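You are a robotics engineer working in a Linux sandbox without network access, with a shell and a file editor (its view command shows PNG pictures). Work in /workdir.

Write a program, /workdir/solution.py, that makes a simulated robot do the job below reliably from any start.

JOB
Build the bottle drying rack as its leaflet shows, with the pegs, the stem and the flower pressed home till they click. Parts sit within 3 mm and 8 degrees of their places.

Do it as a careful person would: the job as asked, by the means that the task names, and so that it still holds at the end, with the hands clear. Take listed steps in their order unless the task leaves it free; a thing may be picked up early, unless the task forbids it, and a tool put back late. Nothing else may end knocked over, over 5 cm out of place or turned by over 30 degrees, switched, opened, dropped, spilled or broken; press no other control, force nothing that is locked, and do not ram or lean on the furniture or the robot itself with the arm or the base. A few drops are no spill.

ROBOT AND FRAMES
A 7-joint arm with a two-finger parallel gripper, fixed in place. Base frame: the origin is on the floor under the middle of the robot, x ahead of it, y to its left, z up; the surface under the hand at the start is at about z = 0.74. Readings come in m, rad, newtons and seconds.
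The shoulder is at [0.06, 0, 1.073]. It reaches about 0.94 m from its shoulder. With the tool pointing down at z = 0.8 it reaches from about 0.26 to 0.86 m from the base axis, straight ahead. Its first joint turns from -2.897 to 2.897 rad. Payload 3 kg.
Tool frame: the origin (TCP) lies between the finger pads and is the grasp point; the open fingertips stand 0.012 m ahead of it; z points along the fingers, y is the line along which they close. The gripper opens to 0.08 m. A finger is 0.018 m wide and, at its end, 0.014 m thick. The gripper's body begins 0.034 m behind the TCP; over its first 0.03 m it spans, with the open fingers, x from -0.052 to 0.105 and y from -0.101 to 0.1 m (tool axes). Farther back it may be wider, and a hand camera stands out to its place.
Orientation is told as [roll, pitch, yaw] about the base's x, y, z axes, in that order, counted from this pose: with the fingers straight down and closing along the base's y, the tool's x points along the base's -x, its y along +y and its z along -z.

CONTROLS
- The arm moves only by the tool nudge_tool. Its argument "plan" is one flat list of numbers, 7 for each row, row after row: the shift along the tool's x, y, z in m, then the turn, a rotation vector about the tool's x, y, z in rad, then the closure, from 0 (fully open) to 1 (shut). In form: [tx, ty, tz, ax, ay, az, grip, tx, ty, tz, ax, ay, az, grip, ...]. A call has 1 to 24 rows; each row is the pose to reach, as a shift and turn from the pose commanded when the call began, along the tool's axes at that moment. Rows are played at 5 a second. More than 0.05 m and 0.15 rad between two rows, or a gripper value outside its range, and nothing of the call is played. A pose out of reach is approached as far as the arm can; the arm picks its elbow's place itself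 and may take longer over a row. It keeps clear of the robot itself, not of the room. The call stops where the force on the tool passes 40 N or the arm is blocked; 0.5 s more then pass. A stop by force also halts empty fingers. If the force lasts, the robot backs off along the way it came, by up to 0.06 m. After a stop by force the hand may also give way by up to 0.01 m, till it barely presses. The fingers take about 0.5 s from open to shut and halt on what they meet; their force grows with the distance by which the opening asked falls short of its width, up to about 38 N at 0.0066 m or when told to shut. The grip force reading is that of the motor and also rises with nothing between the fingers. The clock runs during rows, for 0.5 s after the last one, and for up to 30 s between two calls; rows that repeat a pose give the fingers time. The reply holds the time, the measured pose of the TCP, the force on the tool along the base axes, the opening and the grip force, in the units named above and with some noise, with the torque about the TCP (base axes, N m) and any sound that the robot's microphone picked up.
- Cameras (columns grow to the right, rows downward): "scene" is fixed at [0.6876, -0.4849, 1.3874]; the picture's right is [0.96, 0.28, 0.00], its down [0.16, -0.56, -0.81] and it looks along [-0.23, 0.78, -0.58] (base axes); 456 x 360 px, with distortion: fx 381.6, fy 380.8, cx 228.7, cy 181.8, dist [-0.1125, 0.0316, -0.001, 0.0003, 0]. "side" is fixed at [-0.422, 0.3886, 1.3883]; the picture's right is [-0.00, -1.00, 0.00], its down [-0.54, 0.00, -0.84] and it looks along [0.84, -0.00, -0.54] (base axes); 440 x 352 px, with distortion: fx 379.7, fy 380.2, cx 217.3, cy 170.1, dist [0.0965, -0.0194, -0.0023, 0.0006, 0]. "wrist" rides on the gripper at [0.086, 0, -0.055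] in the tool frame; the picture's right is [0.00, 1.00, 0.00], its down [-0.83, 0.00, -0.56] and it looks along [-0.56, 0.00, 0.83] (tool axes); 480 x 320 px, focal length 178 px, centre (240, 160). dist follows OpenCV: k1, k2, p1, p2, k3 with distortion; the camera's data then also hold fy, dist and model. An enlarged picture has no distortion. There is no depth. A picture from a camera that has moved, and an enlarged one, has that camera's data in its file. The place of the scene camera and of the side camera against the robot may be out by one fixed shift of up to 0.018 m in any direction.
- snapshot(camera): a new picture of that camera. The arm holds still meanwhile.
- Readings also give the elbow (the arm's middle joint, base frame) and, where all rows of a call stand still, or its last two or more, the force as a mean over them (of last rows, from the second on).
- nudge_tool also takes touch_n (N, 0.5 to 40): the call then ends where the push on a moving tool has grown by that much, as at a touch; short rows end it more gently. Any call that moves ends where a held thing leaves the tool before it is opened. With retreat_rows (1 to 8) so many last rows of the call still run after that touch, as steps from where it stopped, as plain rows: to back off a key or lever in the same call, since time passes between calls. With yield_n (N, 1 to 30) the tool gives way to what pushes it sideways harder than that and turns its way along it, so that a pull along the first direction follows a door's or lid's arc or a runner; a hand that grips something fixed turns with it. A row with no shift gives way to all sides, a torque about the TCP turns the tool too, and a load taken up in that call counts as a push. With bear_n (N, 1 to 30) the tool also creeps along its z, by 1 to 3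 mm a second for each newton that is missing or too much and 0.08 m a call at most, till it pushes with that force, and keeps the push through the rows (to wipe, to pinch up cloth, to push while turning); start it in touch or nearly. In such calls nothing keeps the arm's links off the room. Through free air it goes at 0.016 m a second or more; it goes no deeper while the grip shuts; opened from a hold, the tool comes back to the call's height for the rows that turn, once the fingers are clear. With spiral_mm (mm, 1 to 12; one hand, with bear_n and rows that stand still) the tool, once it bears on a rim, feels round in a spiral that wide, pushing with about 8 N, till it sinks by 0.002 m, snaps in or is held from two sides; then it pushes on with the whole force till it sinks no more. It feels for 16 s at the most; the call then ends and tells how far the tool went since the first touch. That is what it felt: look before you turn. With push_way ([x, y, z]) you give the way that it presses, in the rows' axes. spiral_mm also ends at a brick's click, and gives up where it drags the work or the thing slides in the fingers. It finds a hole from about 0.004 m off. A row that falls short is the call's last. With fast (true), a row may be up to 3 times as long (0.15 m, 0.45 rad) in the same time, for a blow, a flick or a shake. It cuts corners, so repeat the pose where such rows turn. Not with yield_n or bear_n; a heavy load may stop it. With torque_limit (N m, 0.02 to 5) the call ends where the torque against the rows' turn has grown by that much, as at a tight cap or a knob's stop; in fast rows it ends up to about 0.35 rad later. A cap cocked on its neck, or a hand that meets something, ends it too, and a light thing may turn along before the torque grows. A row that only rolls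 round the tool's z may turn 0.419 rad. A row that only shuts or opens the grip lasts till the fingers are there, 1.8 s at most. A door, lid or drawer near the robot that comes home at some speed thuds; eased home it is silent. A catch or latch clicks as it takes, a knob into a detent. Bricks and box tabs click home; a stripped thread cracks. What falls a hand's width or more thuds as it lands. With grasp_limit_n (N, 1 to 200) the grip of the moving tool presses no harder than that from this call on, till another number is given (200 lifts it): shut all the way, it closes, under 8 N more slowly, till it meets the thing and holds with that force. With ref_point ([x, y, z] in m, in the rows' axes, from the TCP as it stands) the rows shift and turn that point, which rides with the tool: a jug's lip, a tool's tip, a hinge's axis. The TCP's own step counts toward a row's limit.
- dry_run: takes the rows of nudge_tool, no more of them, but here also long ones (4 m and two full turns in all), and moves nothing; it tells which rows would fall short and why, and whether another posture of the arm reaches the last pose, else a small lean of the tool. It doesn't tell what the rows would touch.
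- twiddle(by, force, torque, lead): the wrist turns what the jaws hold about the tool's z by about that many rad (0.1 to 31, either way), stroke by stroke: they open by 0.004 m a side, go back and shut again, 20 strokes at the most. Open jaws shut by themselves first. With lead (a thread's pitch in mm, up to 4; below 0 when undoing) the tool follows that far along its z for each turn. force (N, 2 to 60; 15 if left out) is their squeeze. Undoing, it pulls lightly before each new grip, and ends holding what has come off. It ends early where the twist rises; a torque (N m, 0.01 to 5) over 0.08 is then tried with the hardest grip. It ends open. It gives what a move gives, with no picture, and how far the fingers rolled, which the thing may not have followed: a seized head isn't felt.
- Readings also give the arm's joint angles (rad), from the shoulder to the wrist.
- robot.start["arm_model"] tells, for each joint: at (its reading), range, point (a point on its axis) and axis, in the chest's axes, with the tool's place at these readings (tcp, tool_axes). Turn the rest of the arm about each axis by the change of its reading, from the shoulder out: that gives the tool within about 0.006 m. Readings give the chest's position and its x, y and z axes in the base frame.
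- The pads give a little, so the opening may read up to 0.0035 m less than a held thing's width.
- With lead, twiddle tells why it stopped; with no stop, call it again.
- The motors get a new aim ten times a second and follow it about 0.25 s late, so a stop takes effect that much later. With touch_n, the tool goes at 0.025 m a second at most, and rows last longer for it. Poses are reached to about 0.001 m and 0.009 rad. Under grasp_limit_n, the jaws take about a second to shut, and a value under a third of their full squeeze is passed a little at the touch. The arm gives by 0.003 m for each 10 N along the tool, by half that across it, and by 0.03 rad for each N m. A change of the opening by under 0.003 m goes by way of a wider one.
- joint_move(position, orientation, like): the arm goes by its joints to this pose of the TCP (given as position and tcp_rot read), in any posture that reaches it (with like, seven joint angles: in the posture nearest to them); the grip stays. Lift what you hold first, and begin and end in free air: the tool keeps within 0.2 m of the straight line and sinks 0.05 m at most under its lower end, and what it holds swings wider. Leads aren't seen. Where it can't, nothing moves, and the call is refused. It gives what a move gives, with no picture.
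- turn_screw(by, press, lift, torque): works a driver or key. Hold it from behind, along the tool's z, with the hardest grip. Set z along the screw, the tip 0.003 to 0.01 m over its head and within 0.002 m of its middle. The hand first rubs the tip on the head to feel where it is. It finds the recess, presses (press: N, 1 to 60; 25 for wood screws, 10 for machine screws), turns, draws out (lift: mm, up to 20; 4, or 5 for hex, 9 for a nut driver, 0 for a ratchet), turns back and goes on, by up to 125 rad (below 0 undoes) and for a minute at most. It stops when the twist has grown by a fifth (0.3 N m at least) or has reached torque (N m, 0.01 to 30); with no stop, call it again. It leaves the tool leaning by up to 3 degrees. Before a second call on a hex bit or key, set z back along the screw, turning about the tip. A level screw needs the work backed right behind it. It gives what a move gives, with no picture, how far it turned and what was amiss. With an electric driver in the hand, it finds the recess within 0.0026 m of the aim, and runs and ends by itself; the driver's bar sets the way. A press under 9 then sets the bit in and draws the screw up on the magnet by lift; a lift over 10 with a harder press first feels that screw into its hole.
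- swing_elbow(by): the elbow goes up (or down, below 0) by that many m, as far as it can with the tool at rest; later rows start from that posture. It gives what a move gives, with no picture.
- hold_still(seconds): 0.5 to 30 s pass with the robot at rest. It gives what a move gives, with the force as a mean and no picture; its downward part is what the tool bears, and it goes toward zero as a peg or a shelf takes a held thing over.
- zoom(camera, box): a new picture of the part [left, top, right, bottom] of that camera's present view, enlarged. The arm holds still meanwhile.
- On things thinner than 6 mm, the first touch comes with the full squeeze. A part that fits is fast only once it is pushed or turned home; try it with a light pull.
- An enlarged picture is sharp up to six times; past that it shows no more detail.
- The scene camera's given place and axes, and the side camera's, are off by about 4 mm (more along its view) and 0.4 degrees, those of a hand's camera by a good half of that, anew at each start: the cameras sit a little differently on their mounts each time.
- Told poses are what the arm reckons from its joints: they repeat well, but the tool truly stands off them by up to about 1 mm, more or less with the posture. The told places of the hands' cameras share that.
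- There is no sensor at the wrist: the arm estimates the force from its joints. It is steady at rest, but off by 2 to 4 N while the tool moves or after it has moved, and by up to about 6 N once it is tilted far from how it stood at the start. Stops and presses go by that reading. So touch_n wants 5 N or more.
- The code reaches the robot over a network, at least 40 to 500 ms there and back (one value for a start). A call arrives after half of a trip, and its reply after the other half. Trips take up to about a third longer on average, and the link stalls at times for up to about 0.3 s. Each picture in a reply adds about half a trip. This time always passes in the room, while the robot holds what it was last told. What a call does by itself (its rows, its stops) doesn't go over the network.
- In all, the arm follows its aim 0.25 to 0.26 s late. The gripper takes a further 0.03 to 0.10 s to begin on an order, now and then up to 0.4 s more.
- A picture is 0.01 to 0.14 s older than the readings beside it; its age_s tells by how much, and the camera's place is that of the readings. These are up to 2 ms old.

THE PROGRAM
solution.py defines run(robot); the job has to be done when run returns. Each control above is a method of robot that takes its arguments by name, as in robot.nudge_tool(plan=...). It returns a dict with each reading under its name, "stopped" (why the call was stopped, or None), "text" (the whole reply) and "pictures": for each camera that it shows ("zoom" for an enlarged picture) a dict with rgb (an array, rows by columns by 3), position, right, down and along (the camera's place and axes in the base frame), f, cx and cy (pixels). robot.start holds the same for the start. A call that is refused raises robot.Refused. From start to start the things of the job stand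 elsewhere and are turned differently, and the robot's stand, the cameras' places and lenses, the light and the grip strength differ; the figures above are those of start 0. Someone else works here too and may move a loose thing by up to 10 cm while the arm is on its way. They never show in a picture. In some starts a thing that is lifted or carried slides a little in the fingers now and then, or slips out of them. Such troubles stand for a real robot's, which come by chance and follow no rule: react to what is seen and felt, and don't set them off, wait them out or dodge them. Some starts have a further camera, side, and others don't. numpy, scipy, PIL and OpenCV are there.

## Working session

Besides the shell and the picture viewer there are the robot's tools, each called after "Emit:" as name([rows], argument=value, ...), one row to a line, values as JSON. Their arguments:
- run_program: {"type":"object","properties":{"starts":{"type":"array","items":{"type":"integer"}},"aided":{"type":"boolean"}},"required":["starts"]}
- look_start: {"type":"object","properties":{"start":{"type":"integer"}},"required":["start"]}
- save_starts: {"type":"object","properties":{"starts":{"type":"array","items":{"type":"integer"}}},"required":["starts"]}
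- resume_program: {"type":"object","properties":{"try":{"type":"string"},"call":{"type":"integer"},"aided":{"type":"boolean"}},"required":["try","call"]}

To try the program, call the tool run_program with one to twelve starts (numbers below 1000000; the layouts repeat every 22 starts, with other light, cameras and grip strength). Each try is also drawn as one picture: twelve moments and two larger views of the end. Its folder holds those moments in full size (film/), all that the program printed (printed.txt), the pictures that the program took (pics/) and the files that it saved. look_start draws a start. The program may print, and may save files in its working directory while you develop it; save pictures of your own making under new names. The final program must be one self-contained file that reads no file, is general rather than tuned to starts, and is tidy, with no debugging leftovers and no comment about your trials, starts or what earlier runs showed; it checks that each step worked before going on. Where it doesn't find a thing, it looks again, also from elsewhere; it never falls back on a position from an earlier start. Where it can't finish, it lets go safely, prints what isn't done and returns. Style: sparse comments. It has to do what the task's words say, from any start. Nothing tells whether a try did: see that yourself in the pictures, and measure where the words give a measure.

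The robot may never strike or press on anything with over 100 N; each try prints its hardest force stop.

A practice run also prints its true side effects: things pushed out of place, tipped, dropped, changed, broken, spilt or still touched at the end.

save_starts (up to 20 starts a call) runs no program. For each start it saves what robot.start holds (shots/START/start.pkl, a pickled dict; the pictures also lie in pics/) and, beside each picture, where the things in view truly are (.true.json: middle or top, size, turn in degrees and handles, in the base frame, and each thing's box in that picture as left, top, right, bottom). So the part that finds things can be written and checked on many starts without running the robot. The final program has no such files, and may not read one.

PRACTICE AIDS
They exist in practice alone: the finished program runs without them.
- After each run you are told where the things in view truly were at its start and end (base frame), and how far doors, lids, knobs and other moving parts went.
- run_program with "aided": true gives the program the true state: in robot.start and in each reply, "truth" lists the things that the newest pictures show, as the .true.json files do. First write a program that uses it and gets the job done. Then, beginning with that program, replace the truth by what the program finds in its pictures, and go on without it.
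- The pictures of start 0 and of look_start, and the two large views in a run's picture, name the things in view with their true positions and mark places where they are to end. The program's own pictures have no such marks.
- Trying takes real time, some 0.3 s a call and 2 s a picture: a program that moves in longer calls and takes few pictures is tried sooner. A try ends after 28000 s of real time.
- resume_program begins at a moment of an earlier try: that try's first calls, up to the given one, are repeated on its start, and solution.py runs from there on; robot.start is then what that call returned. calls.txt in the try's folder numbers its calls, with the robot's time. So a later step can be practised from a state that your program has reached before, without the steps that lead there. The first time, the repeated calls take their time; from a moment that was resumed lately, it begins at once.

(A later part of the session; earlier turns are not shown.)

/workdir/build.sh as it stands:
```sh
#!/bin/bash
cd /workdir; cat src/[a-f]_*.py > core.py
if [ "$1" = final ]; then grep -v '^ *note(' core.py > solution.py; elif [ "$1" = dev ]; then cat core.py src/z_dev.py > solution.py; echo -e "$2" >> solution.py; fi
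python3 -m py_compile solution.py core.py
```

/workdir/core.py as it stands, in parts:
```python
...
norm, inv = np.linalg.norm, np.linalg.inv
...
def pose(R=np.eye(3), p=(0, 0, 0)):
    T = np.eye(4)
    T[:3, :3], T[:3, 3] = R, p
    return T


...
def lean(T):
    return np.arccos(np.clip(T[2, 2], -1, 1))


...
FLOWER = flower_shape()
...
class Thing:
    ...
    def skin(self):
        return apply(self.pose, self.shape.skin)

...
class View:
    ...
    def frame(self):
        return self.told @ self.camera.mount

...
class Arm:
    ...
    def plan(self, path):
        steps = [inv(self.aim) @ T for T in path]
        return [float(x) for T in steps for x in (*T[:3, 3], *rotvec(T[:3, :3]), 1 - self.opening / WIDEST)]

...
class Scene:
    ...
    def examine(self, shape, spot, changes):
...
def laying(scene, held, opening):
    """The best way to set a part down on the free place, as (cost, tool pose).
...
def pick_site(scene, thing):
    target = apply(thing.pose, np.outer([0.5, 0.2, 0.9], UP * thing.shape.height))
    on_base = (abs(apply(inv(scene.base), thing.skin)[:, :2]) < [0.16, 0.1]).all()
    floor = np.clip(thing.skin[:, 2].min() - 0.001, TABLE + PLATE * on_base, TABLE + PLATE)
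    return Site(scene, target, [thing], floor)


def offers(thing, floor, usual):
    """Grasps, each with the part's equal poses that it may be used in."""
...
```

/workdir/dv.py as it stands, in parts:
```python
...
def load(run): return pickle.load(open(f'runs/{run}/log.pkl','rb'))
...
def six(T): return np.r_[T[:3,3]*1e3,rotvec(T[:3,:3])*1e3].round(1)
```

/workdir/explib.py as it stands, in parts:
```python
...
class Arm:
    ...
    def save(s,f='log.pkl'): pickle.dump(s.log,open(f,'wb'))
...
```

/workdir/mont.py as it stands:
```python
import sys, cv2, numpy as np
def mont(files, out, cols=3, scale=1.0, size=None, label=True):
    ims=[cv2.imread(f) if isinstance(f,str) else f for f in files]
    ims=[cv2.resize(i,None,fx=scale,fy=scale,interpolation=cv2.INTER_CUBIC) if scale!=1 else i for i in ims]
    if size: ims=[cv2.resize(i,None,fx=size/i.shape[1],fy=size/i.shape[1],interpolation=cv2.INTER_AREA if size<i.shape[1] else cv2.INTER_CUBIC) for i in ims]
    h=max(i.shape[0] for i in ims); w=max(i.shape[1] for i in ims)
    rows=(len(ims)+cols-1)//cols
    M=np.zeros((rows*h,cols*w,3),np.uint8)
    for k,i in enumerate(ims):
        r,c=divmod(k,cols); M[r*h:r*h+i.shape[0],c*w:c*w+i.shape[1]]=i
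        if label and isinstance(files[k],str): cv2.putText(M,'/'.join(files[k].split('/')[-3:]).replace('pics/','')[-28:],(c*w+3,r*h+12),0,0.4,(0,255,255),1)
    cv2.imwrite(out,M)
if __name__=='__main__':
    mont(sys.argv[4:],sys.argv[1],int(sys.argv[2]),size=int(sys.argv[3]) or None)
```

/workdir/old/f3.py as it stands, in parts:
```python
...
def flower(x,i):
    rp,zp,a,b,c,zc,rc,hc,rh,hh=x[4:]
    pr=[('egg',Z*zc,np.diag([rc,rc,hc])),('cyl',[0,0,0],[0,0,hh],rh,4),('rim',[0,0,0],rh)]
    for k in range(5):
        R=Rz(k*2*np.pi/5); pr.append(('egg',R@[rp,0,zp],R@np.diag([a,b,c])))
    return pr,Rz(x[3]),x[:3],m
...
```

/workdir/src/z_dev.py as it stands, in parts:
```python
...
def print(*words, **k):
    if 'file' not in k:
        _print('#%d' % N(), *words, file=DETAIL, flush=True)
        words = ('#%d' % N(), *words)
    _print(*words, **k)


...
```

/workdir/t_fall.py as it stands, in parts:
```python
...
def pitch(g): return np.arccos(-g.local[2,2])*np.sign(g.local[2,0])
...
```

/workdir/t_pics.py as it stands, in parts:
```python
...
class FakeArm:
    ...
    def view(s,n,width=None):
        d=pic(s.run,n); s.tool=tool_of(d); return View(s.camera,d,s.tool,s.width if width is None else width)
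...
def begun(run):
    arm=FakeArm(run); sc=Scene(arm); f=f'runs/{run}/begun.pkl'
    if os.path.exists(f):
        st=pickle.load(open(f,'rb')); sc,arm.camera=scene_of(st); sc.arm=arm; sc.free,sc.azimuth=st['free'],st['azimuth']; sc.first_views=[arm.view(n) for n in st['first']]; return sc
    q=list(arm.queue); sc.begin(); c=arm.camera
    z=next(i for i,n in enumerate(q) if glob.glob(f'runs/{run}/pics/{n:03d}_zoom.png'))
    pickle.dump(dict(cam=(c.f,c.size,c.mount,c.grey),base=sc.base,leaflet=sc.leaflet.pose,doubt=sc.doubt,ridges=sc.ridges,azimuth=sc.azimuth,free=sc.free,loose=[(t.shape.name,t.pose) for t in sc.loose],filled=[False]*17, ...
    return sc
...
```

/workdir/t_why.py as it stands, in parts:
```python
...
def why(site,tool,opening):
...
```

```bash
cd /workdir && cat src/z_dev.py; cat t_pics.py t_rand.py t_fall.py t_why.py x_plans.py
```

```text
# ---- development logging (not part of the final program)
import pickle, time, os, traceback
np.set_printoptions(precision=4, suppress=True, linewidth=200)
_run, _fit, _choose, _headroom = run, fit, choose, headroom
LOG, FITS, SPENT, STATES = [], [], {}, {}
RESUME, ONLY, BASECALL, HOOK = None, None, 0, None
SHAPES = {s.name: s for s in (HOOP, POT, SHORT, TALL, STEM, WIDE, SLEEVE, NARROW, FLOWER)}
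DETAIL = open('detail.txt', 'w')


def six(T):
    return np.r_[T[:3, 3] * 1e3, np.degrees(rotvec(T[:3, :3]))].round(1)


def N():
    return BASECALL + len(LOG) - 1


def say(*words):
    print('#%d' % N(), *words, file=DETAIL, flush=True)


def note(*words):
    say('  ', *words)


_print = print
MAXSET, MAXT, NSET = 4, 800, [0]


class Enough(BaseException):
    pass


def print(*words, **k):
    if 'file' not in k:
        _print('#%d' % N(), *words, file=DETAIL, flush=True)
        words = ('#%d' % N(), *words)
    _print(*words, **k)


_Setback_init = Setback.__init__


def _counted(self, *a):
    _Setback_init(self, *a)
    NSET[0] += 1
    if NSET[0] > MAXSET:
        raise Enough(*a)


Setback.__init__ = _counted


class Spy:
    def __init__(self, robot):
        self.robot, self.start, self.Refused = robot, robot.start, robot.Refused
        LOG.append(('start', {}, robot.start))

    def __getattr__(self, name):
        def call(**k):
            t0 = time.time()
            r = getattr(self.robot, name)(**k)
            SPENT[name] = SPENT.get(name, 0) + time.time() - t0
            LOG.append((name, k, r))
            if r.get('t', 0) > MAXT:
                raise Enough('time')
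            if r.get('stopped') or r.get('heard'):
                say('     t=%s' % r.get('t'), name, (r.get('stopped') or '').replace('the force on the tool changed by as much as was asked', 'touch')[:90], '| heard', r.get('heard'), r.get('position'), r.get('ft_force'), r.get('grip_width'))
            return r
        return call


def overlay(view, shape, T, T0, text):
    z = 2
    im = cv2.resize(np.uint8(view.rgb[..., ::-1] * (.75 + .25 * view.clear[..., None])), None, fx=z, fy=z, interpolation=cv2.INTER_CUBIC)
    P = shape.outline(apply(inv(T), view.frame[:3, 3]))[0]
    for u in view.project(apply(T, P))[0]:
        if abs(u).max() < 3000:
            cv2.circle(im, tuple(np.round((u + .5) * z - .5).astype(int).tolist()), 1, (255, 0, 0), -1)
    cv2.putText(im, text, (5, 40), 0, .7, (0, 0, 255), 2)
    return im


def fit(shape, T, views, spread, reach, blockers=(), pivot=None):
    T2, q = _fit(shape, T, views, spread, reach, blockers, pivot)
    if len(views) < 5:
        at = T[:3, 3] if pivot is None or shape not in (BASE, STEM) else pivot[:3, 3]
        D = T2 @ inv(T); R = views[-1].tool[:3, :3]
        n = len(FITS); FITS.append(0)
        say('     fit%03d %s q %.2f reach %.3f d(tool) %s mm rot %s deg z %.4f' % (n, shape.name, q, reach, np.round(R.T @ (apply(D, at) - at) * 1e3, 1), np.round(np.degrees(R.T @ rotvec(D[:3, :3])), 1), T2[2, 3]))
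        os.makedirs('fits', exist_ok=True)
        cv2.imwrite('fits/%03d.jpg' % n, overlay(views[-1], shape, T2, T, '%03d %s %.2f' % (n, shape.name, q)), [1, 75])
    return T2, q


def choose(scene, things, later=lambda grasp: 0):
    t0 = time.time()
    choice = _choose(scene, things, later)
    if choice:
        thing, T, grasp = choice
        tool = T @ grasp.local
        say(thing.shape.name, 'at', T[:3, 3], 'lean %.0f' % np.degrees(lean(T)), 'wrist %.2f tilt %.2f stretch %.3f room %s grasp %s %.2f later %.2f' % (posture(tool)[1], norm(posture(tool)[0]), norm(stretch(tool)), np.round(room(tool, grasp.opening, scene.points([thing])), 4), grasp.point, grasp.cost, later(grasp)), '%.1fs' % (time.time() - t0))
    return choice


def state(b):
    s, c = b.scene, b.arm.camera
    return copy.deepcopy(dict(cam=(c.f, c.size, c.mount, c.grey), base=s.base, leaflet=s.leaflet and s.leaflet.pose, doubt=s.doubt, ridges=s.ridges, azimuth=s.azimuth, free=s.free,
        loose=[(t.shape.name, t.pose) for t in s.loose], filled=[x.filled for x in s.seats], pads=b.pads, opening=b.arm.opening, aim=b.arm.aim,
        held=b.held and (b.held.shape.name, b.held.pose, b.grasp.local, b.origin)))


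def restore(b, S):
    s, c = b.scene, b.arm.camera
    c.f, c.size, c.mount, c.grey = S['cam']
    s.base, s.doubt, b.pads, b.arm.opening, b.arm.aim = S['base'], S['doubt'], S['pads'], S['opening'], S['aim']
    s.ridges = S.get('ridges', joined([]))
    s.azimuth, s.free = S.get('azimuth', heading(s.base[:3, 3])), S.get('free')
    s.leaflet = None if S['leaflet'] is None else Thing(LEAFLET, S['leaflet'])
    s.loose = [Thing(SHAPES[n], T) for n, T in S['loose']]
    for x, f in zip(s.seats, S['filled']):
        x.filled = f
    if S['held']:
        n, T, local, b.origin = S['held']
        b.held = Thing(SHAPES[n], T)
        b.grasp = min(grasps(SHAPES[n]), key=lambda g: norm(g.local - local))


def marking(name):
    inner = getattr(Builder, name)

    def outer(self, *a):
        STATES[N()] = (name, state(self))
        say('STATE', name, getattr(a[0], 'shape', LEAFLET).name if a else '')
        pickle.dump(STATES, open('states.pkl', 'wb'))
        if HOOK:
            HOOK(self, name, *a)
        return inner(self, *a)
    setattr(Builder, name, outer)


for _name in ('pick', 'install', 'regroup', 'review'):
    marking(_name)


DROPS, SEAT, PLANS, _travel = {}, [None], None, Builder.travel


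def travel(self, goal):
    if not (self.held and SEAT[0] in DROPS):
        return _travel(self, goal)
    arm, f = self.arm, DROPS.pop(SEAT[0])
    arm.unwind()
    height = headroom(self.scene, arm.aim, goal, arm.width, self.held)
    a, b = [raised(T, height - T[2, 3]) for T in (arm.aim, goal)]
    arm.move(a)
    path = line(a, b)
    k = int(f * (len(path) - 1))
    if k > 3:
        arm.play(path[:k - 3])
    rows = (path + [b] * 4)[max(k - 3, 0):k + 4]
    plan = np.reshape(arm.plan(rows), (-1, 7))
    plan[-5:, 6] = 1 - min(arm.width + 0.008, 0.08) / 0.08
    arm.reading = arm.call('nudge_tool', plan=plan.ravel().tolist())
    arm.aim = arm.tool
    arm.grip(0)
    print('DROPPED', self.held.shape.name, path[k][:3, 3], 'width', arm.width)
    raise Setback('test drop')


Builder.travel = travel


def run(robot):
    global BASECALL, RESUME, ONLY
    if PLANS:
        import zlib
        ONLY, drops = PLANS(zlib.crc32(robot.start['pictures']['wrist']['rgb'].tobytes()), robot.start)
        DROPS.update(drops)
        say('PLAN', ONLY, DROPS)
    if isinstance(RESUME, list):
        def when(r):
            return next(float(l.split()[1]) for l in open(f'/workdir/runs/{r[0]}/calls.txt') if l.startswith(f'{r[1]} '))
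        RESUME = min(RESUME, key=lambda r: abs(when(r) - robot.start['t']))
    t0 = time.time()
    try:
        spy = Spy(robot)
        if RESUME:
            BASECALL = RESUME[1]
            name, S = pickle.load(open(f'/workdir/runs/{RESUME[0]}/states.pkl', 'rb'))[RESUME[1]]
            spy.start = dict(robot.start, pictures={'wrist': dict(f=1, rgb=np.zeros((2, 2, 3)))})
            b = Builder(spy)
            restore(b, S)
        else:
            b = Builder(spy)
        if not RESUME:
            b.scene.begin()
        else:
            L = pickle.load(open(f'/workdir/runs/{RESUME[0]}/log.pkl', 'rb'))
            z = next(i for i, x in enumerate(L) if x[0] == 'zoom')
            for i in [i for i in range(z) if L[i][0] == 'snapshot'][-9:]:
                r = L[i - 1][2]
                T = pose(Rotation.from_euler('xyz', r['tcp_rot']).as_matrix() @ DOWN, r['position'])
                b.scene.first_views.append(View(b.arm.camera, L[i][2]['pictures']['wrist'], T, r['grip_width']))
        if RESUME and name == 'regroup':
            b.regroup(next(x for i, x in enumerate(b.scene.seats) if not x.filled and not (ONLY and i not in ONLY)), 1)
        for i, seat in enumerate(list(b.scene.seats)):
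            if not seat.filled and not (ONLY and i not in ONLY):
                SEAT[0] = i
                try:
                    b.fill(seat)
                except Setback as e:
                    print('GIVEN UP', e)
                    if not PLANS or seat.shape is STEM:
                        raise
                    b.withdraw()
                    b.scene.seats.remove(seat)
        if not ONLY or 17 in ONLY:
            b.review()
        print('built')
    except Enough as e:
        print('ENOUGH', e)
    except Exception:
        print(traceback.format_exc()[-600:])
    finally:
        print('calls', len(LOG), 'real %.0f s' % (time.time() - t0), 'sim', [r['t'] for n, k, r in LOG if 't' in r][-1], {k: round(v) for k, v in SPENT.items()})
        pickle.dump(LOG, open('log.pkl', 'wb'))
from t_fall import *
import json,os,glob
from PIL import Image
def pic(run,n):
    f=glob.glob(f'runs/{run}/pics/{n:03d}_*.json'); f=[x for x in f if 'wrist' in x or 'zoom' in x][0]
    d=json.load(open(f)); d['rgb']=np.array(Image.open(f[:-5]+'.png').convert('RGB')); return d
def tool_of(d):
    R=np.array([d['right'],d['down'],d['along']]).T
    return pose(rot(rotvec(R)),d['position'])@inv(MOUNT)
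def numbers(run): return sorted(int(os.path.basename(f)[:-4].split('_')[0]) for f in glob.glob(f'runs/{run}/pics/*.png') if ('wrist' in f or 'zoom' in f))[1:]
class FakeArm:
    def __init__(s,run):
        s.run,s.queue=run,numbers(run); d=pic(run,0); s.camera=Camera(d); s.tool=s.aim=tool_of(d); s.width=.08
    def rise(s): pass
    def unwind(s,*a): pass
    def move(s,*a,**k): pass
    def view(s,n,width=None):
        d=pic(s.run,n); s.tool=tool_of(d); return View(s.camera,d,s.tool,s.width if width is None else width)
    def look(s,points=None): return s.view(s.queue.pop(0))
def begun(run):
    arm=FakeArm(run); sc=Scene(arm); f=f'runs/{run}/begun.pkl'
    if os.path.exists(f):
        st=pickle.load(open(f,'rb')); sc,arm.camera=scene_of(st); sc.arm=arm; sc.free,sc.azimuth=st['free'],st['azimuth']; sc.first_views=[arm.view(n) for n in st['first']]; return sc
    q=list(arm.queue); sc.begin(); c=arm.camera
    z=next(i for i,n in enumerate(q) if glob.glob(f'runs/{run}/pics/{n:03d}_zoom.png'))
    pickle.dump(dict(cam=(c.f,c.size,c.mount,c.grey),base=sc.base,leaflet=sc.leaflet.pose,doubt=sc.doubt,ridges=sc.ridges,azimuth=sc.azimuth,free=sc.free,loose=[(t.shape.name,t.pose) for t in sc.loose],filled=[False]*17,first=q[z-9:z]),open(f,'wb'))
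    return sc
if __name__=='__main__':
    for run in sys.argv[1:]:
        sc=begun(run); print(run,six(sc.base),six(sc.arm.camera.mount),sc.arm.camera.grey,sc.free)
from t_top import *
from collections import Counter
# random resting poses in recorded scenes
def rest(shape,r):
    k=r.uniform()
    if shape in (HOOP,): R=spin(TURN/4*r.choice([-1,1]),Y)
    elif shape in (SHORT,TALL): R=spin(TURN/4+0.0025/(shape.height-.02),Y)
    elif shape is STEM: R=spin(TURN/4+.03,Y)
    elif shape in (POT,SLEEVE): R=spin(TURN/4,Y)
    elif shape in (WIDE,NARROW): R=spin(1.05,Y) if k<.5 else spin(np.pi,Y)
    else: R=spin(1.19,Y)@spin(np.pi) if k<.5 else spin(np.pi-.28,Y)
    return spin(r.uniform(0,TURN))@R
def scene_at(run,i):
    S=pickle.load(open(f'runs/{run}/states.pkl','rb')); n=[k for k in sorted(S) if S[k][0]=='install' and sum(S[k][1]['filled'])==i][0]
    return case(run,n),S[n][1]
if __name__=='__main__':
  r=np.random.default_rng(int(sys.argv[1])); runs=['028_start%d'%s for s in (77,78,79,84,86,87)]+['026_start%d'%s for s in (29,36,37,38,39,41)]; C=Counter()
  for it in range(int(sys.argv[2])):
    i=r.choice(eval(sys.argv[3])) if len(sys.argv)>3 else r.integers(17); run=r.choice(runs); sc,st=scene_at(run,i); seat=sc.seats[i]; shape=seat.shape
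    a,b=st['held'][3][:3,3],(sc.base@seat.local)[:3,3]; others=sc.points(); tree=cKDTree(others[others[:,2]>.762])
    for _ in range(200):
        T=rest(shape,r); p=a+(b-a)*r.uniform()+r.normal(size=3)*.04; T=shift(p-apply(T,shape.middle))@T; sk=apply(T,shape.skin)
        on=(abs(apply(inv(sc.base),sk)[:,:2])<[.16,.1]).all(1)
        if on.any() and not on.all(): continue
        T=raised(T,TABLE+PLATE*on.all()+.002*r.uniform(0,2)*(not on.all())-sk[:,2].min()); th=Thing(shape,T)
        if tree.query(th.skin)[0].min()>.003: break
    sc.loose.append(th); txt,c=plan(sc,th,seat); res=txt.split()[0]
    if res=='lay':
        _,T,g=c; sc.loose.remove(th); held=Thing(shape,inv(g.local)); tool=laying(sc,held,g.opening)[1]; T=tool@held.pose; l=lean(T)
        if shape in (HOOP,SHORT,TALL,STEM):
            T=raised(T,TABLE+.003-apply(T,shape.skin)[:,2].min()); th=Thing(shape,T); sc.loose.append(th); t2=plan(sc,th,seat)[0]; txt+='\n        then '+t2; res+='+'+t2.split()[0]
        else: txt+=' -> lean %.0f'%np.degrees(l)
    C[shape.name,res]+=1; print(it,run,i,shape.name,'base' if on.all() else 'table','lean %.0f'%np.degrees(lean(th.pose)),txt,flush=True)
  print(sorted(C.items()))
from t_chg import *
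def case(run,n):
    S=pickle.load(open(f'runs/{run}/states.pkl','rb')); st=S[n][1]; sc,cam=scene_of(st); sc.free=st['free']; return sc
def pitch(g): return np.arccos(-g.local[2,2])*np.sign(g.local[2,0])
def plan(sc,th,seat):
    t0=time.time(); later=lambda g: placing(sc,seat,inv(g.local),g.loosened)[0]
    c=choose(sc,[th],later); kind='direct'
    if not c:
        c=removal(sc,[th]); kind='lay'; later=lambda g: laying(sc,Thing(th.shape,inv(g.local)),g.opening)[0]
    if not c: return 'NONE %.0fs'%(time.time()-t0),None
    _,T,g=c; tool=T@g.local; site=pick_site(sc,th)
    return '%s pt %s w%.3f rel %.2f tilt %.2f g %.2f pick %.2f later %.2f room %s %.0fs'%(kind,g.point.round(3),g.width,pitch(g),norm(posture(tool)[0]),g.cost,site.cost(tool,g.opening,APPROACH),later(g),np.round(room(tool,g.opening,site.points,site.floor),3),time.time()-t0),c
if __name__=='__main__':
 for a in sys.argv[1:]:
  run,n=a.split(':'); sc=case(run,int(n))
  for th in [t for t in sc.loose if lean(t.pose)>.5]:
    seat=next(s for s in sc.seats if s.shape is th.shape and not s.filled)
    print('==',a,th.shape.name,th.middle.round(3),th.pose[:3,2].round(2),'low %.3f'%th.skin[:,2].min(),plan(sc,th,seat)[0],flush=True)
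from t_fall import *
from collections import Counter
def why(site,tool,opening):
    tilt,yaw=posture(tool)
    if abs(yaw)>2.65: return 'yaw'
    if norm(tilt)>1.3: return 'tilt'
    if lowest(tool,hand_boxes(opening)[:6])<site.floor: return 'floor'
    if max(norm(stretch(T)) for T in (tool,raised(tool,.12)))>FARTHEST: return 'far'
    if norm(stretch(tool)[:2])<NEAREST: return 'near'
    g=np.array([room(T,opening,site.points,site.floor) for T in [tool,backed(tool,APPROACH)]]).min(0)
    if g[0]<.0004: return 'finger%d'%(g[0]*1e3)
    if g[1]<.001:
        if room(tool,opening,site.points[:0],site.floor)[1]<.001: return 'bodyfloor'
        q=apply(inv(tool),site.points); d=[box_distance([b],q).min(initial=1) for b in hand_boxes(opening)[6:]]
        return 'body%d'%np.argmin(d) if min(d)<.001 else 'arm/backed'
    return 'ok'
if __name__=='__main__':
 for a in sys.argv[1:]:
  run,n=a.split(':'); sc=case(run,int(n))
  for th in [t for t in sc.loose if lean(t.pose)>.5]:
    seat=next(s for s in sc.seats if s.shape is th.shape and not s.filled); site=pick_site(sc,th); t0=time.time()
    print('==',a,th.shape.name,th.middle.round(3),th.pose[:3,2].round(2),'low %.3f'%th.skin[:,2].min(),site.floor)
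    O=offers(th,site.floor); W=[why(site,P[0]@g.local,g.opening) for g,P in O]
    print('   all',Counter(W).most_common(9))
    D=[(g,w) for (g,P),w in zip(O,W) if abs(pitch(g))<1.3]
    print('   steep',Counter(w for g,w in D).most_common(9))
    for g,w in sorted([x for x in D if x[1]=='ok'],key=lambda x:abs(pitch(x[0])))[:3]:
        home=sc.base@seat.local; ps=Site(sc,home[None,:3,3])
        print('   ',g.point,'p %.2f'%pitch(g),Counter(why(ps,home@t@g.local,g.loosened) for t in th.shape.symmetries()).most_common(6))
def LAYOUT(start):
    L=pickle.load(open('/workdir/keys.pkl','rb')); c=[t for t in start['truth'] if 'base' in t['name']][0]['centre'][:2]
    return min(L,key=lambda s:norm(np.array(L[s])-c))
```

```bash
cd /workdir && cat t_w233.py t_c233.py t_top.py t_chg.py | head -120; ls runs/033_start233 runs/033_start233/film; cat runs/033_start233/printed.txt; python3 mont.py v/a.png 3 640 runs/033_start233/pics/{696,698,700}_zoom.png
```

```text
from t_pics import *
run='033_start233'; sc=begun(run); arm=sc.arm
for s in sc.seats[:13]: s.filled=True
sc.loose=[t for t in sc.loose if t.shape in (WIDE,NARROW,SLEEVE,FLOWER)]
seat=sc.seats[13]; b=Builder.__new__(Builder); b.arm,b.scene,b.pads=arm,sc,0
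th,T,g=choose(sc,[t for t in sc.loose if t.shape is WIDE],lambda g: placing(sc,seat,inv(g.local),g.loosened)[0]); print(g.point,pitch(g))
sc.loose.remove(th); b.grasp=g; b.held=Thing(WIDE,inv(g.local)); ims=[]
cost,local=placing(sc,seat,b.held.pose,g.loosened)
mouth=lambda: apply(sc.base@local,UP*seat.depth)
_fit=core.fit
def spy(shape,*a,**k):
    r=_fit(shape,*a,**k); print('    ',shape.name,round(r[1],2),end=''); return r
core.fit=spy
for n in (351,353,358,363,368,373,379,392,395,400,527,529,609,611):
    v=arm.view(n,.024)
    if n in (351,392,527,609): b.see_base(v,mouth(),.004); b.see_held(v); b.see_stem(v,mouth())
    else: b.see_stem(v,mouth()); b.see_held(v,near(sc.points(base=False),mouth(),.15))
    print('\n',n,'mouth',mouth()*1e3,'in tool',(apply(inv(arm.tool),mouth())*1e3).round(1),'held',six(b.held.pose@spin(0))[:3],'ring axis at mouth height',(apply(inv(arm.tool@b.held.pose),mouth())*1e3).round(1))
    if n in (351,353,395,611): ims.append(draw(v,[(STEM,sc.base@sc.seats[12].local),(WIDE,arm.tool@b.held.pose)],3)[0:720,300:1200])
mont(ims,'v/a.png',2,size=800)
from t_pics import *
run=sys.argv[1]; sc=begun(run); arm=sc.arm; q=numbers(run); z=[n for n in q if glob.glob(f'runs/{run}/pics/{n:03d}_zoom.png')][:6]
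V=[arm.view(n) for n in z]+sc.first_views[5:]
ims=[]
for v in V:
    T,ql=fit(BASE,sc.base,[v],[.002,.002,.002,.003,.003,.01],.004); print(round(fit(BASE,sc.base,[v],[.0005]*6,.002)[1],2),round(ql,2),six(inv(sc.base)@T))
    ims.append(draw(v,[(BASE,sc.base)]))
mont(ims[:6],'v/a.png',2,size=800)
from t_fall import *
def top(sc,th,tool=None,opening=.03,S=1600):
    im=np.full((600,600,3),255,np.uint8); c=th.middle
    def px(P): return np.round(np.c_[-(P[:,1]-c[1]),-(P[:,0]-c[0])]*S+300).astype(int)
    P=sc.points([th]); P=P[np.argsort(P[:,2])]
    for u,z in zip(px(P),P[:,2]): cv2.circle(im,tuple(u.tolist()),2,cv2.applyColorMap(np.uint8([[np.clip((z-.74)/.15*255,0,255)]]),cv2.COLORMAP_JET)[0,0].tolist(),-1)
    for u in px(th.skin): cv2.circle(im,tuple(u.tolist()),2,(0,0,0),-1)
    if tool is not None:
        for b in hand_boxes(opening): cv2.polylines(im,[cv2.convexHull(np.int32(px(apply(tool,corners(b)))))],True,(200,0,200))
    return im
if __name__=='__main__':
  ims=[]
  for a in sys.argv[1:]:
    run,n,name=a.split(':'); sc=case(run,int(n)); ims+=[top(sc,th) for th in sc.loose if lean(th.pose)>.5 and th.shape.name.startswith(name)]
  cv2.imwrite('v/a.png',np.hstack(ims))
from dv import *
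import sys,time
SH={s.name:s for s in (HOOP,POT,SHORT,TALL,STEM,WIDE,SLEEVE,NARROW,FLOWER)}
def scene_of(st):
    sc=Scene(None); sc.base=st['base']; sc.leaflet=Thing(LEAFLET,st['leaflet']); sc.doubt=st['doubt']; sc.ridges=st.get('ridges',joined([])); sc.loose=[Thing(SH[n],T) for n,T in st['loose']]
    for x,f in zip(sc.seats,st['filled']): x.filled=f
    cam=Camera(dict(f=1,rgb=np.zeros((2,2,3)))); cam.f,cam.size,cam.mount,cam.grey=st['cam']
    return sc,cam
def sweeps(L):
    idx=[i for i,(n,k,r) in enumerate(L) if n=='snapshot']; out=[]; run=[]
    for i in idx:
        if run and any(L[j][0]=='zoom' for j in range(run[-1],i)) or run and i-run[-1]>4: 
            if len(run)>=9: out.append(run[-9:])
            run=[]
        run.append(i)
    if len(run)>=9: out.append(run[-9:])
    return out
if __name__=='__main__':
  ims=[]
  for run in sys.argv[1:]:
    L=load(run); S=pickle.load(open(f'runs/{run}/states.pkl','rb')); n=min(k for k,v in S.items() if v[0]=='regroup' and k>100 and k!=299 and v[1]['held'] and v[1]['held'][0]!='stem'); sc,cam=scene_of(S[n][1]); shape=SH[S[n][1]['held'][0]]
    sw=sweeps(L); a=sw[0]; b=[x for x in sw if x[0]>n][0]; V=logviews(L,cam,a+b); print(run,n,shape.name,L[n][2]['position'],a,b)
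    views=[V[j].since(V[i]).without(sc.known()) for i,j in zip(a,b)]
    t0=time.time(); vol=Volume(views,spin(heading(sc.base[:3,3]))@shift(X*.56),(.85,1.5)); sc.map_table(vol); print(np.round(vol.blobs(shape.colour,5),3),time.time()-t0)
    for k in (2,): ims+=[np.uint8(views[k].rgb[...,::-1]),np.uint8(255*(views[k].colours[...,shape.colour]*.8+.2*(1-views[k].clear)))[...,None].repeat(3,2)]
  cv2.imwrite('v/a.png',np.vstack([np.hstack(ims[i:i+2]) for i in range(0,len(ims),2)]))
runs/033_start233:
begun.pkl
calls.txt
film
film.png
pics
printed.txt
solution.py

runs/033_start233/film:
00_0s.png
01_57s.png
02_125s.png
03_201s.png
04_283s.png
05_449s.png
06_619s.png
07_900s.png
08_1052s.png
09_1298s.png
10_1525s.png
11_1801s.png
wide ring: the wide ring does not go in
wide ring: the wide ring does not go in
wide ring: the wide ring does not go in
wide ring: the wide ring does not go in
wide ring: the wide ring does not go in
flower: stopped in row 14: the held thing left the tool; the commanded pose is now the measured one
flower: no flower is within reach
flower: no flower is within reach
flower: no flower is within reach
flower: no flower is within reach
flower: no flower is within reach
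flower: no flower is within reach
flower: no flower is within reach
flower: no flower is within reach
flower: no flower is within reach
flower: no flower is within reach
flower: no flower is within reach
flower: no flower is within reach
flower: no flower is within reach
flower: no flower is within reach
Stopped: the flower could not be fitted. Not fitted: flower.
```

View /workdir/v/a.png

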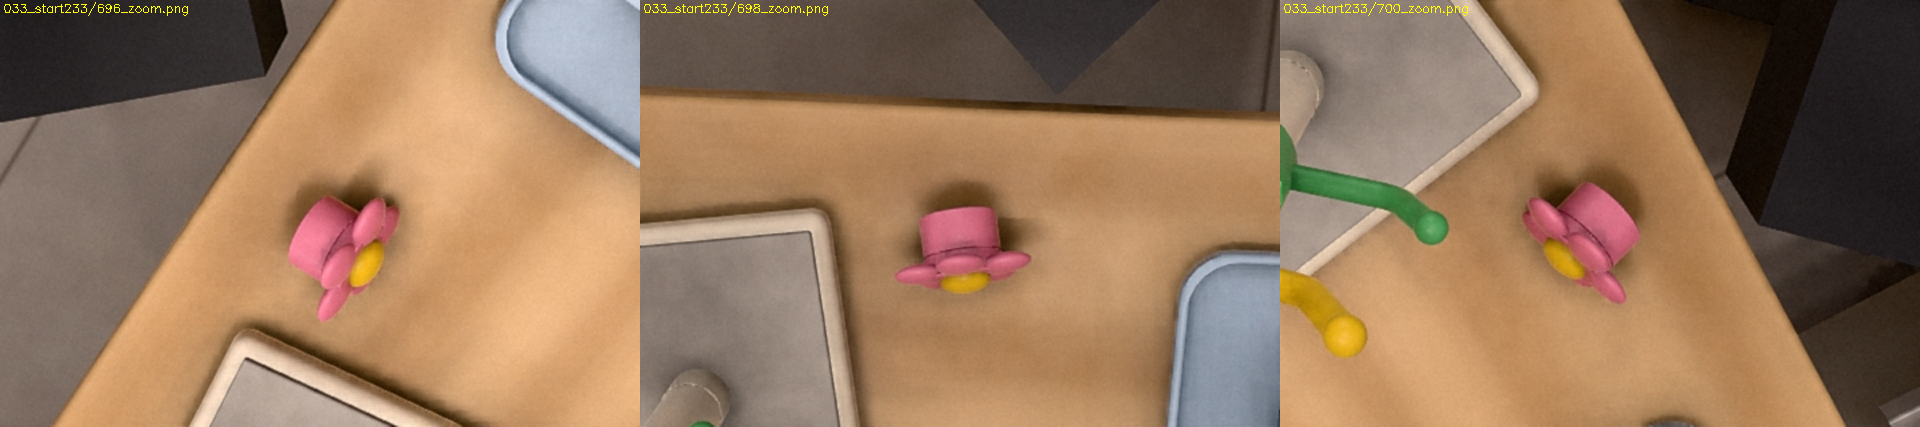

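```bash
cd /workdir && ./build.sh && cat dv.py | head -60 && cat > t_f233.py <<'EOF'
from t_pics import *
from t_why import why
from collections import Counter
def scene233():
    run='033_start233'; sc=begun(run); arm=sc.arm
    for s in sc.seats[:16]: s.filled=True
    sc.loose=[]
    f='runs/033_start233/flower.npy'
    if os.path.exists(f): T=np.load(f)
    else:
        V=[arm.view(n,.05) for n in (696,698,700)]
        sc.circle_round=lambda *a: V
        c=V[1]; ray=c.frame[:3,:3]@np.r_[(np.array([240,165.])-c.centre)/c.f,1]; spot=c.frame[:3,3]+ray*(.76-c.frame[2,3])/ray[2]
        T,q=sc.examine(FLOWER,spot,()); print(q); np.save(f,T)
    th=Thing(FLOWER,T); sc.loose.append(th); return sc,th
if __name__=='__main__':
    sc,th=scene233(); print(six(th.pose),np.degrees(lean(th.pose)),th.pose[:3,2],th.skin[:,2].min(),'stem',(sc.base@sc.seats[12].local)[:3,3],'free',sc.free)
    site=pick_site(sc,th); O=offers(th,site.floor,False); W=[why(site,P[0]@g.local,g.opening) for g,P in O]
    print(len(O),Counter(W).most_common())
    print(plan(sc,th,sc.seats[16])[0])
    for (g,P),w in zip(O,W):
        if w=='ok': print(g.point,g.width,pitch(g),laying(sc,Thing(FLOWER,inv(g.local)),g.opening)[0])
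EOF
python3 t_f233.py
```

```text
import pickle,glob,numpy as np,cv2
from mont import mont
np.set_printoptions(precision=4,suppress=True,linewidth=200)
def survey(s):
    return pickle.load(open(sorted(glob.glob(f'runs/01[3-5]_start{s}/survey.pkl'))[-1],'rb'))
import core
from core import *
core.note=getattr(core,"note",lambda *a:None); core.six=lambda T:0
def sviews(s,cam):
    S=survey(s); return {k:[View(cam,p,T,w) for t,p,T,w in S['log'] if t==k] for k in('near','far','spin','tilt')},S['truth']
def draw(view,items,z=2):
    im=cv2.resize(np.uint8(view.rgb[...,::-1]*(.75+.25*view.clear[...,None])),None,fx=z,fy=z,interpolation=cv2.INTER_CUBIC)
    for shape,T in items:
        P=shape.outline(apply(inv(T),view.frame[:3,3]))[0]
        for u in view.project(apply(T,P))[0]:
            if abs(u).max()<3000: cv2.circle(im,tuple(np.round((u+.5)*z-.5).astype(int).tolist()),1,(255,0,0),-1)
    return im
NAMES={'plate hoop':HOOP,'wide branch ring':WIDE,'narrow branch ring':NARROW,'spacer sleeve':SLEEVE,'spoon pot':POT,'short bottle peg':SHORT,'tall bottle peg':TALL,'drying rack base':BASE}
def cviews(s):
    cam=Camera(); cam.mount,cam.grey,B=pickle.load(open('calib.pkl','rb'))[s]
    V,truth=sviews(s,cam); return V['near']+V['far'],B,truth
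def cmap(v):
    im=v.colours@np.array([[200,80,255],[0,200,0],[0,220,255],[255,255,255]],np.float32)+v.bare[...,None]*np.array([90,40,0])
    return np.uint8(np.clip(im,0,255))
def TT(r): return pose(Rotation.from_euler('xyz',r['tcp_rot']).as_matrix()@DOWN,r['position'])
def load(run): return pickle.load(open(f'runs/{run}/log.pkl','rb'))
def logviews(L,cam,only=None):
    out={}; last=L[0][2]
    for i,(n,k,r) in enumerate(L):
        if 'position' in r: last=r
        if n in('snapshot','zoom') and k['camera']=='wrist' and (only is None or i in only):
            out[i]=View(cam,list(r['pictures'].values())[0],TT(last),last['grip_width'])
    return out
def tbase(L):
    b=[t for t in L[0][2]['truth'] if 'base' in t['name']][0]; return shift(np.r_[b['centre'][:2],.74])@spin(np.radians(b['yaw']))
def six(T): return np.r_[T[:3,3]*1e3,rotvec(T[:3,:3])*1e3].round(1)
0.6220756679359155
[ 208.8  224.   749.7 -213.7 1278.6 1396.2] 67.35099571800629 [0.5247 0.7592 0.3851] 0.7385404768037728 stem [0.3093 0.2083 0.7607] free [0.2561 0.4861 0.74  ]
124 [('near', 58), ('body1', 30), ('bodyfloor', 10), ('finger-2', 9), ('finger-3', 6), ('finger-1', 5), ('finger-5', 4), ('finger-7', 2)]
NONE 1s
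```

```bash
cd /workdir && (time python3 t_rand.py 1 40 "[16]") 2>&1 | cut -c1-170
```

```text
< truncated: earlier output is in /tmp/bash_jobs.1000/a5e39e1794aa/stdout >
 0.24 pick 0.17 later 0.13 room [1.    0.015] 1s
1 026_start29 16 flower table lean 68 direct pt [0.    0.    0.017] w0.040 rel -0.77 tilt 0.49 g 0.24 pick 0.21 later 0.14 room [0.118 0.015] 1s
2 028_start77 16 flower table lean 164 lay pt [0.    0.    0.003] w0.025 rel 2.36 tilt 0.50 g 0.20 pick 0.26 later 4.95 room [1.    0.014] 63s -> lean 89
3 028_start84 16 flower table lean 164 lay pt [0.    0.    0.003] w0.025 rel -1.86 tilt 1.00 g 0.20 pick 0.62 later 4.48 room [1.   0.01] 57s -> lean 84
4 028_start77 16 flower table lean 164 lay pt [0.    0.    0.003] w0.025 rel 2.64 tilt 0.57 g 0.33 pick 0.40 later 5.76 room [0.024 0.008] 19s -> lean 100
5 028_start78 16 flower table lean 164 lay pt [0.    0.    0.003] w0.025 rel 2.57 tilt 0.56 g 0.33 pick 0.39 later 5.50 room [0.047 0.009] 45s -> lean 96
6 026_start39 16 flower table lean 68 direct pt [0.    0.    0.017] w0.040 rel 1.07 tilt 0.31 g 0.21 pick 0.07 later 0.54 room [0.05  0.022] 1s
7 028_start78 16 flower table lean 164 lay pt [0.    0.    0.003] w0.025 rel -1.86 tilt 1.00 g 0.20 pick 0.57 later 4.48 room [0.016 0.009] 14s -> lean 84
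8 028_start86 16 flower base lean 68 NONE 3s
9 026_start36 16 flower table lean 68 direct pt [0.    0.    0.017] w0.040 rel -0.77 tilt 0.49 g 0.26 pick 0.18 later 0.14 room [0.111 0.015] 1s
10 026_start39 16 flower table lean 164 lay pt [0.    0.    0.003] w0.025 rel -1.86 tilt 1.00 g 0.20 pick 0.62 later 4.49 room [0.067 0.01 ] 56s -> lean 84
11 028_start84 16 flower table lean 164 lay pt [0.    0.    0.003] w0.025 rel 2.50 tilt 0.55 g 0.32 pick 0.37 later 5.34 room [0.059 0.008] 44s -> lean 97
12 028_start77 16 flower table lean 68 direct pt [0.    0.    0.017] w0.040 rel -0.77 tilt 0.49 g 0.24 pick 0.16 later 0.15 room [0.151 0.015] 1s
13 028_start79 16 flower table lean 68 direct pt [0.    0.    0.017] w0.040 rel -1.07 tilt 0.31 g 0.21 pick 0.28 later 0.40 room [0.094 0.022] 1s
14 026_start38 16 flower table lean 68 lay pt [0.    0.    0.017] w0.040 rel 1.87 tilt 0.75 g 0.24 pick 0.60 later 3.19 room [0.008 0.005] 4s -> lean 39
15 026_start29 16 flower table lean 68 direct pt [0.    0.    0.017] w0.040 rel 0.77 tilt 0.49 g 0.24 pick 0.24 later 0.14 room [0.073 0.013] 0s
16 026_start29 16 flower table lean 68 NONE 0s
17 028_start84 16 flower table lean 68 direct pt [0.    0.    0.017] w0.040 rel -0.67 tilt 0.57 g 0.24 pick 0.31 later 0.05 room [0.036 0.01 ] 1s
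18 026_start29 16 flower table lean 164 lay pt [0.    0.    0.003] w0.025 rel 2.64 tilt 0.57 g 0.33 pick 0.42 later 5.78 room [0.023 0.007] 16s -> lean 100
19 026_start37 16 flower table lean 68 direct pt [0.    0.    0.017] w0.040 rel -0.77 tilt 0.49 g 0.24 pick 0.17 later 0.12 room [1.    0.015] 1s
20 026_start29 16 flower table lean 68 lay pt [0.    0.    0.017] w0.040 rel 1.67 tilt 0.57 g 0.34 pick 0.74 later 2.55 room [0.016 0.003] 2s -> lean 33
21 026_start36 16 flower base lean 164 NONE 8s
22 026_start39 16 flower table lean 68 direct pt [0.    0.    0.017] w0.040 rel -0.77 tilt 0.49 g 0.24 pick 0.15 later 0.12 room [0.108 0.015] 1s
23 026_start36 16 flower base lean 68 NONE 3s
24 028_start79 16 flower table lean 68 direct pt [0.    0.    0.017] w0.040 rel -1.07 tilt 0.31 g 0.21 pick 0.11 later 0.40 room [0.069 0.022] 1s
25 028_start79 16 flower table lean 164 lay pt [0.    0.    0.003] w0.025 rel -1.86 tilt 1.00 g 0.20 pick 0.57 later 4.48 room [0.096 0.009] 56s -> lean 84
26 026_start41 16 flower table lean 68 lay pt [0.    0.    0.017] w0.040 rel 1.37 tilt 0.35 g 0.34 pick 0.38 later 1.76 room [0.029 0.008] 3s -> lean 21
27 028_start87 16 flower table lean 164 lay pt [0.    0.    0.003] w0.025 rel -1.97 tilt 0.90 g 0.23 pick 0.33 later 4.86 room [1.    0.016] 78s -> lean 90
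28 026_start41 16 flower table lean 68 direct pt [0.    0.    0.017] w0.040 rel 1.17 tilt 0.29 g 0.19 pick 0.18 later 0.53 room [0.092 0.015] 0s
29 026_start41 16 flower table lean 68 NONE 2s
30 026_start41 16 flower table lean 164 lay pt [0.    0.    0.003] w0.025 rel -2.00 tilt 1.02 g 0.32 pick 0.97
Still running in the background as job /tmp/bash_jobs.1000/a5e39e1794aa (pid 11199).
```

```bash
cd /workdir && (time python3 t_rand.py 2 60) 2>&1 | cut -c1-100 | grep -v then
```

```text
Still running in the background as job /tmp/bash_jobs.1000/1c65191605c4 (pid 11218).
```

```bash
cd /workdir && tail -14 /tmp/bash_jobs.1000/a5e39e1794aa/stdout | cut -c1-200; cat /tmp/bash_jobs.1000/1c65191605c4/stdout | tail -70
```

```text
31 026_start29 16 flower table lean 68 lay pt [0.    0.    0.017] w0.040 rel 1.47 tilt 0.41 g 0.26 pick 0.31 later 2.05 room [1.    0.018] 4s -> lean 21
32 028_start77 16 flower table lean 68 direct pt [0.    0.    0.017] w0.040 rel -0.77 tilt 0.49 g 0.24 pick 0.16 later 0.15 room [1.    0.015] 1s
33 026_start36 16 flower base lean 68 NONE 3s
34 028_start78 16 flower base lean 68 direct pt [0.    0.    0.017] w0.040 rel 0.67 tilt 0.57 g 0.27 pick 0.81 later 0.11 room [0.004 0.002] 1s
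35 026_start36 16 flower table lean 68 direct pt [0.    0.    0.017] w0.040 rel 0.97 tilt 0.35 g 0.24 pick 0.08 later 0.40 room [0.061 0.02 ] 1s
36 028_start79 16 flower table lean 164 lay pt [0.    0.    0.003] w0.025 rel 2.36 tilt 0.50 g 0.20 pick 0.20 later 4.94 room [0.106 0.013] 66s -> lean 89
37 026_start41 16 flower table lean 68 direct pt [0.    0.    0.017] w0.040 rel -0.77 tilt 0.49 g 0.24 pick 0.18 later 0.14 room [0.042 0.015] 1s
38 026_start29 16 flower table lean 164 lay pt [0.    0.    0.003] w0.025 rel -2.04 tilt 0.92 g 0.29 pick 0.43 later 5.01 room [0.028 0.013] 4s -> lean 94
39 028_start86 16 flower table lean 164 lay pt [0.    0.    0.003] w0.025 rel 2.60 tilt 0.46 g 0.32 pick 0.18 later 5.58 room [0.028 0.02 ] 11s -> lean 97
[(('flower', 'NONE'), 6), (('flower', 'direct'), 16), (('flower', 'lay'), 18)]

real	9m46.205s
user	9m46.194s
sys	0m0.108s
```

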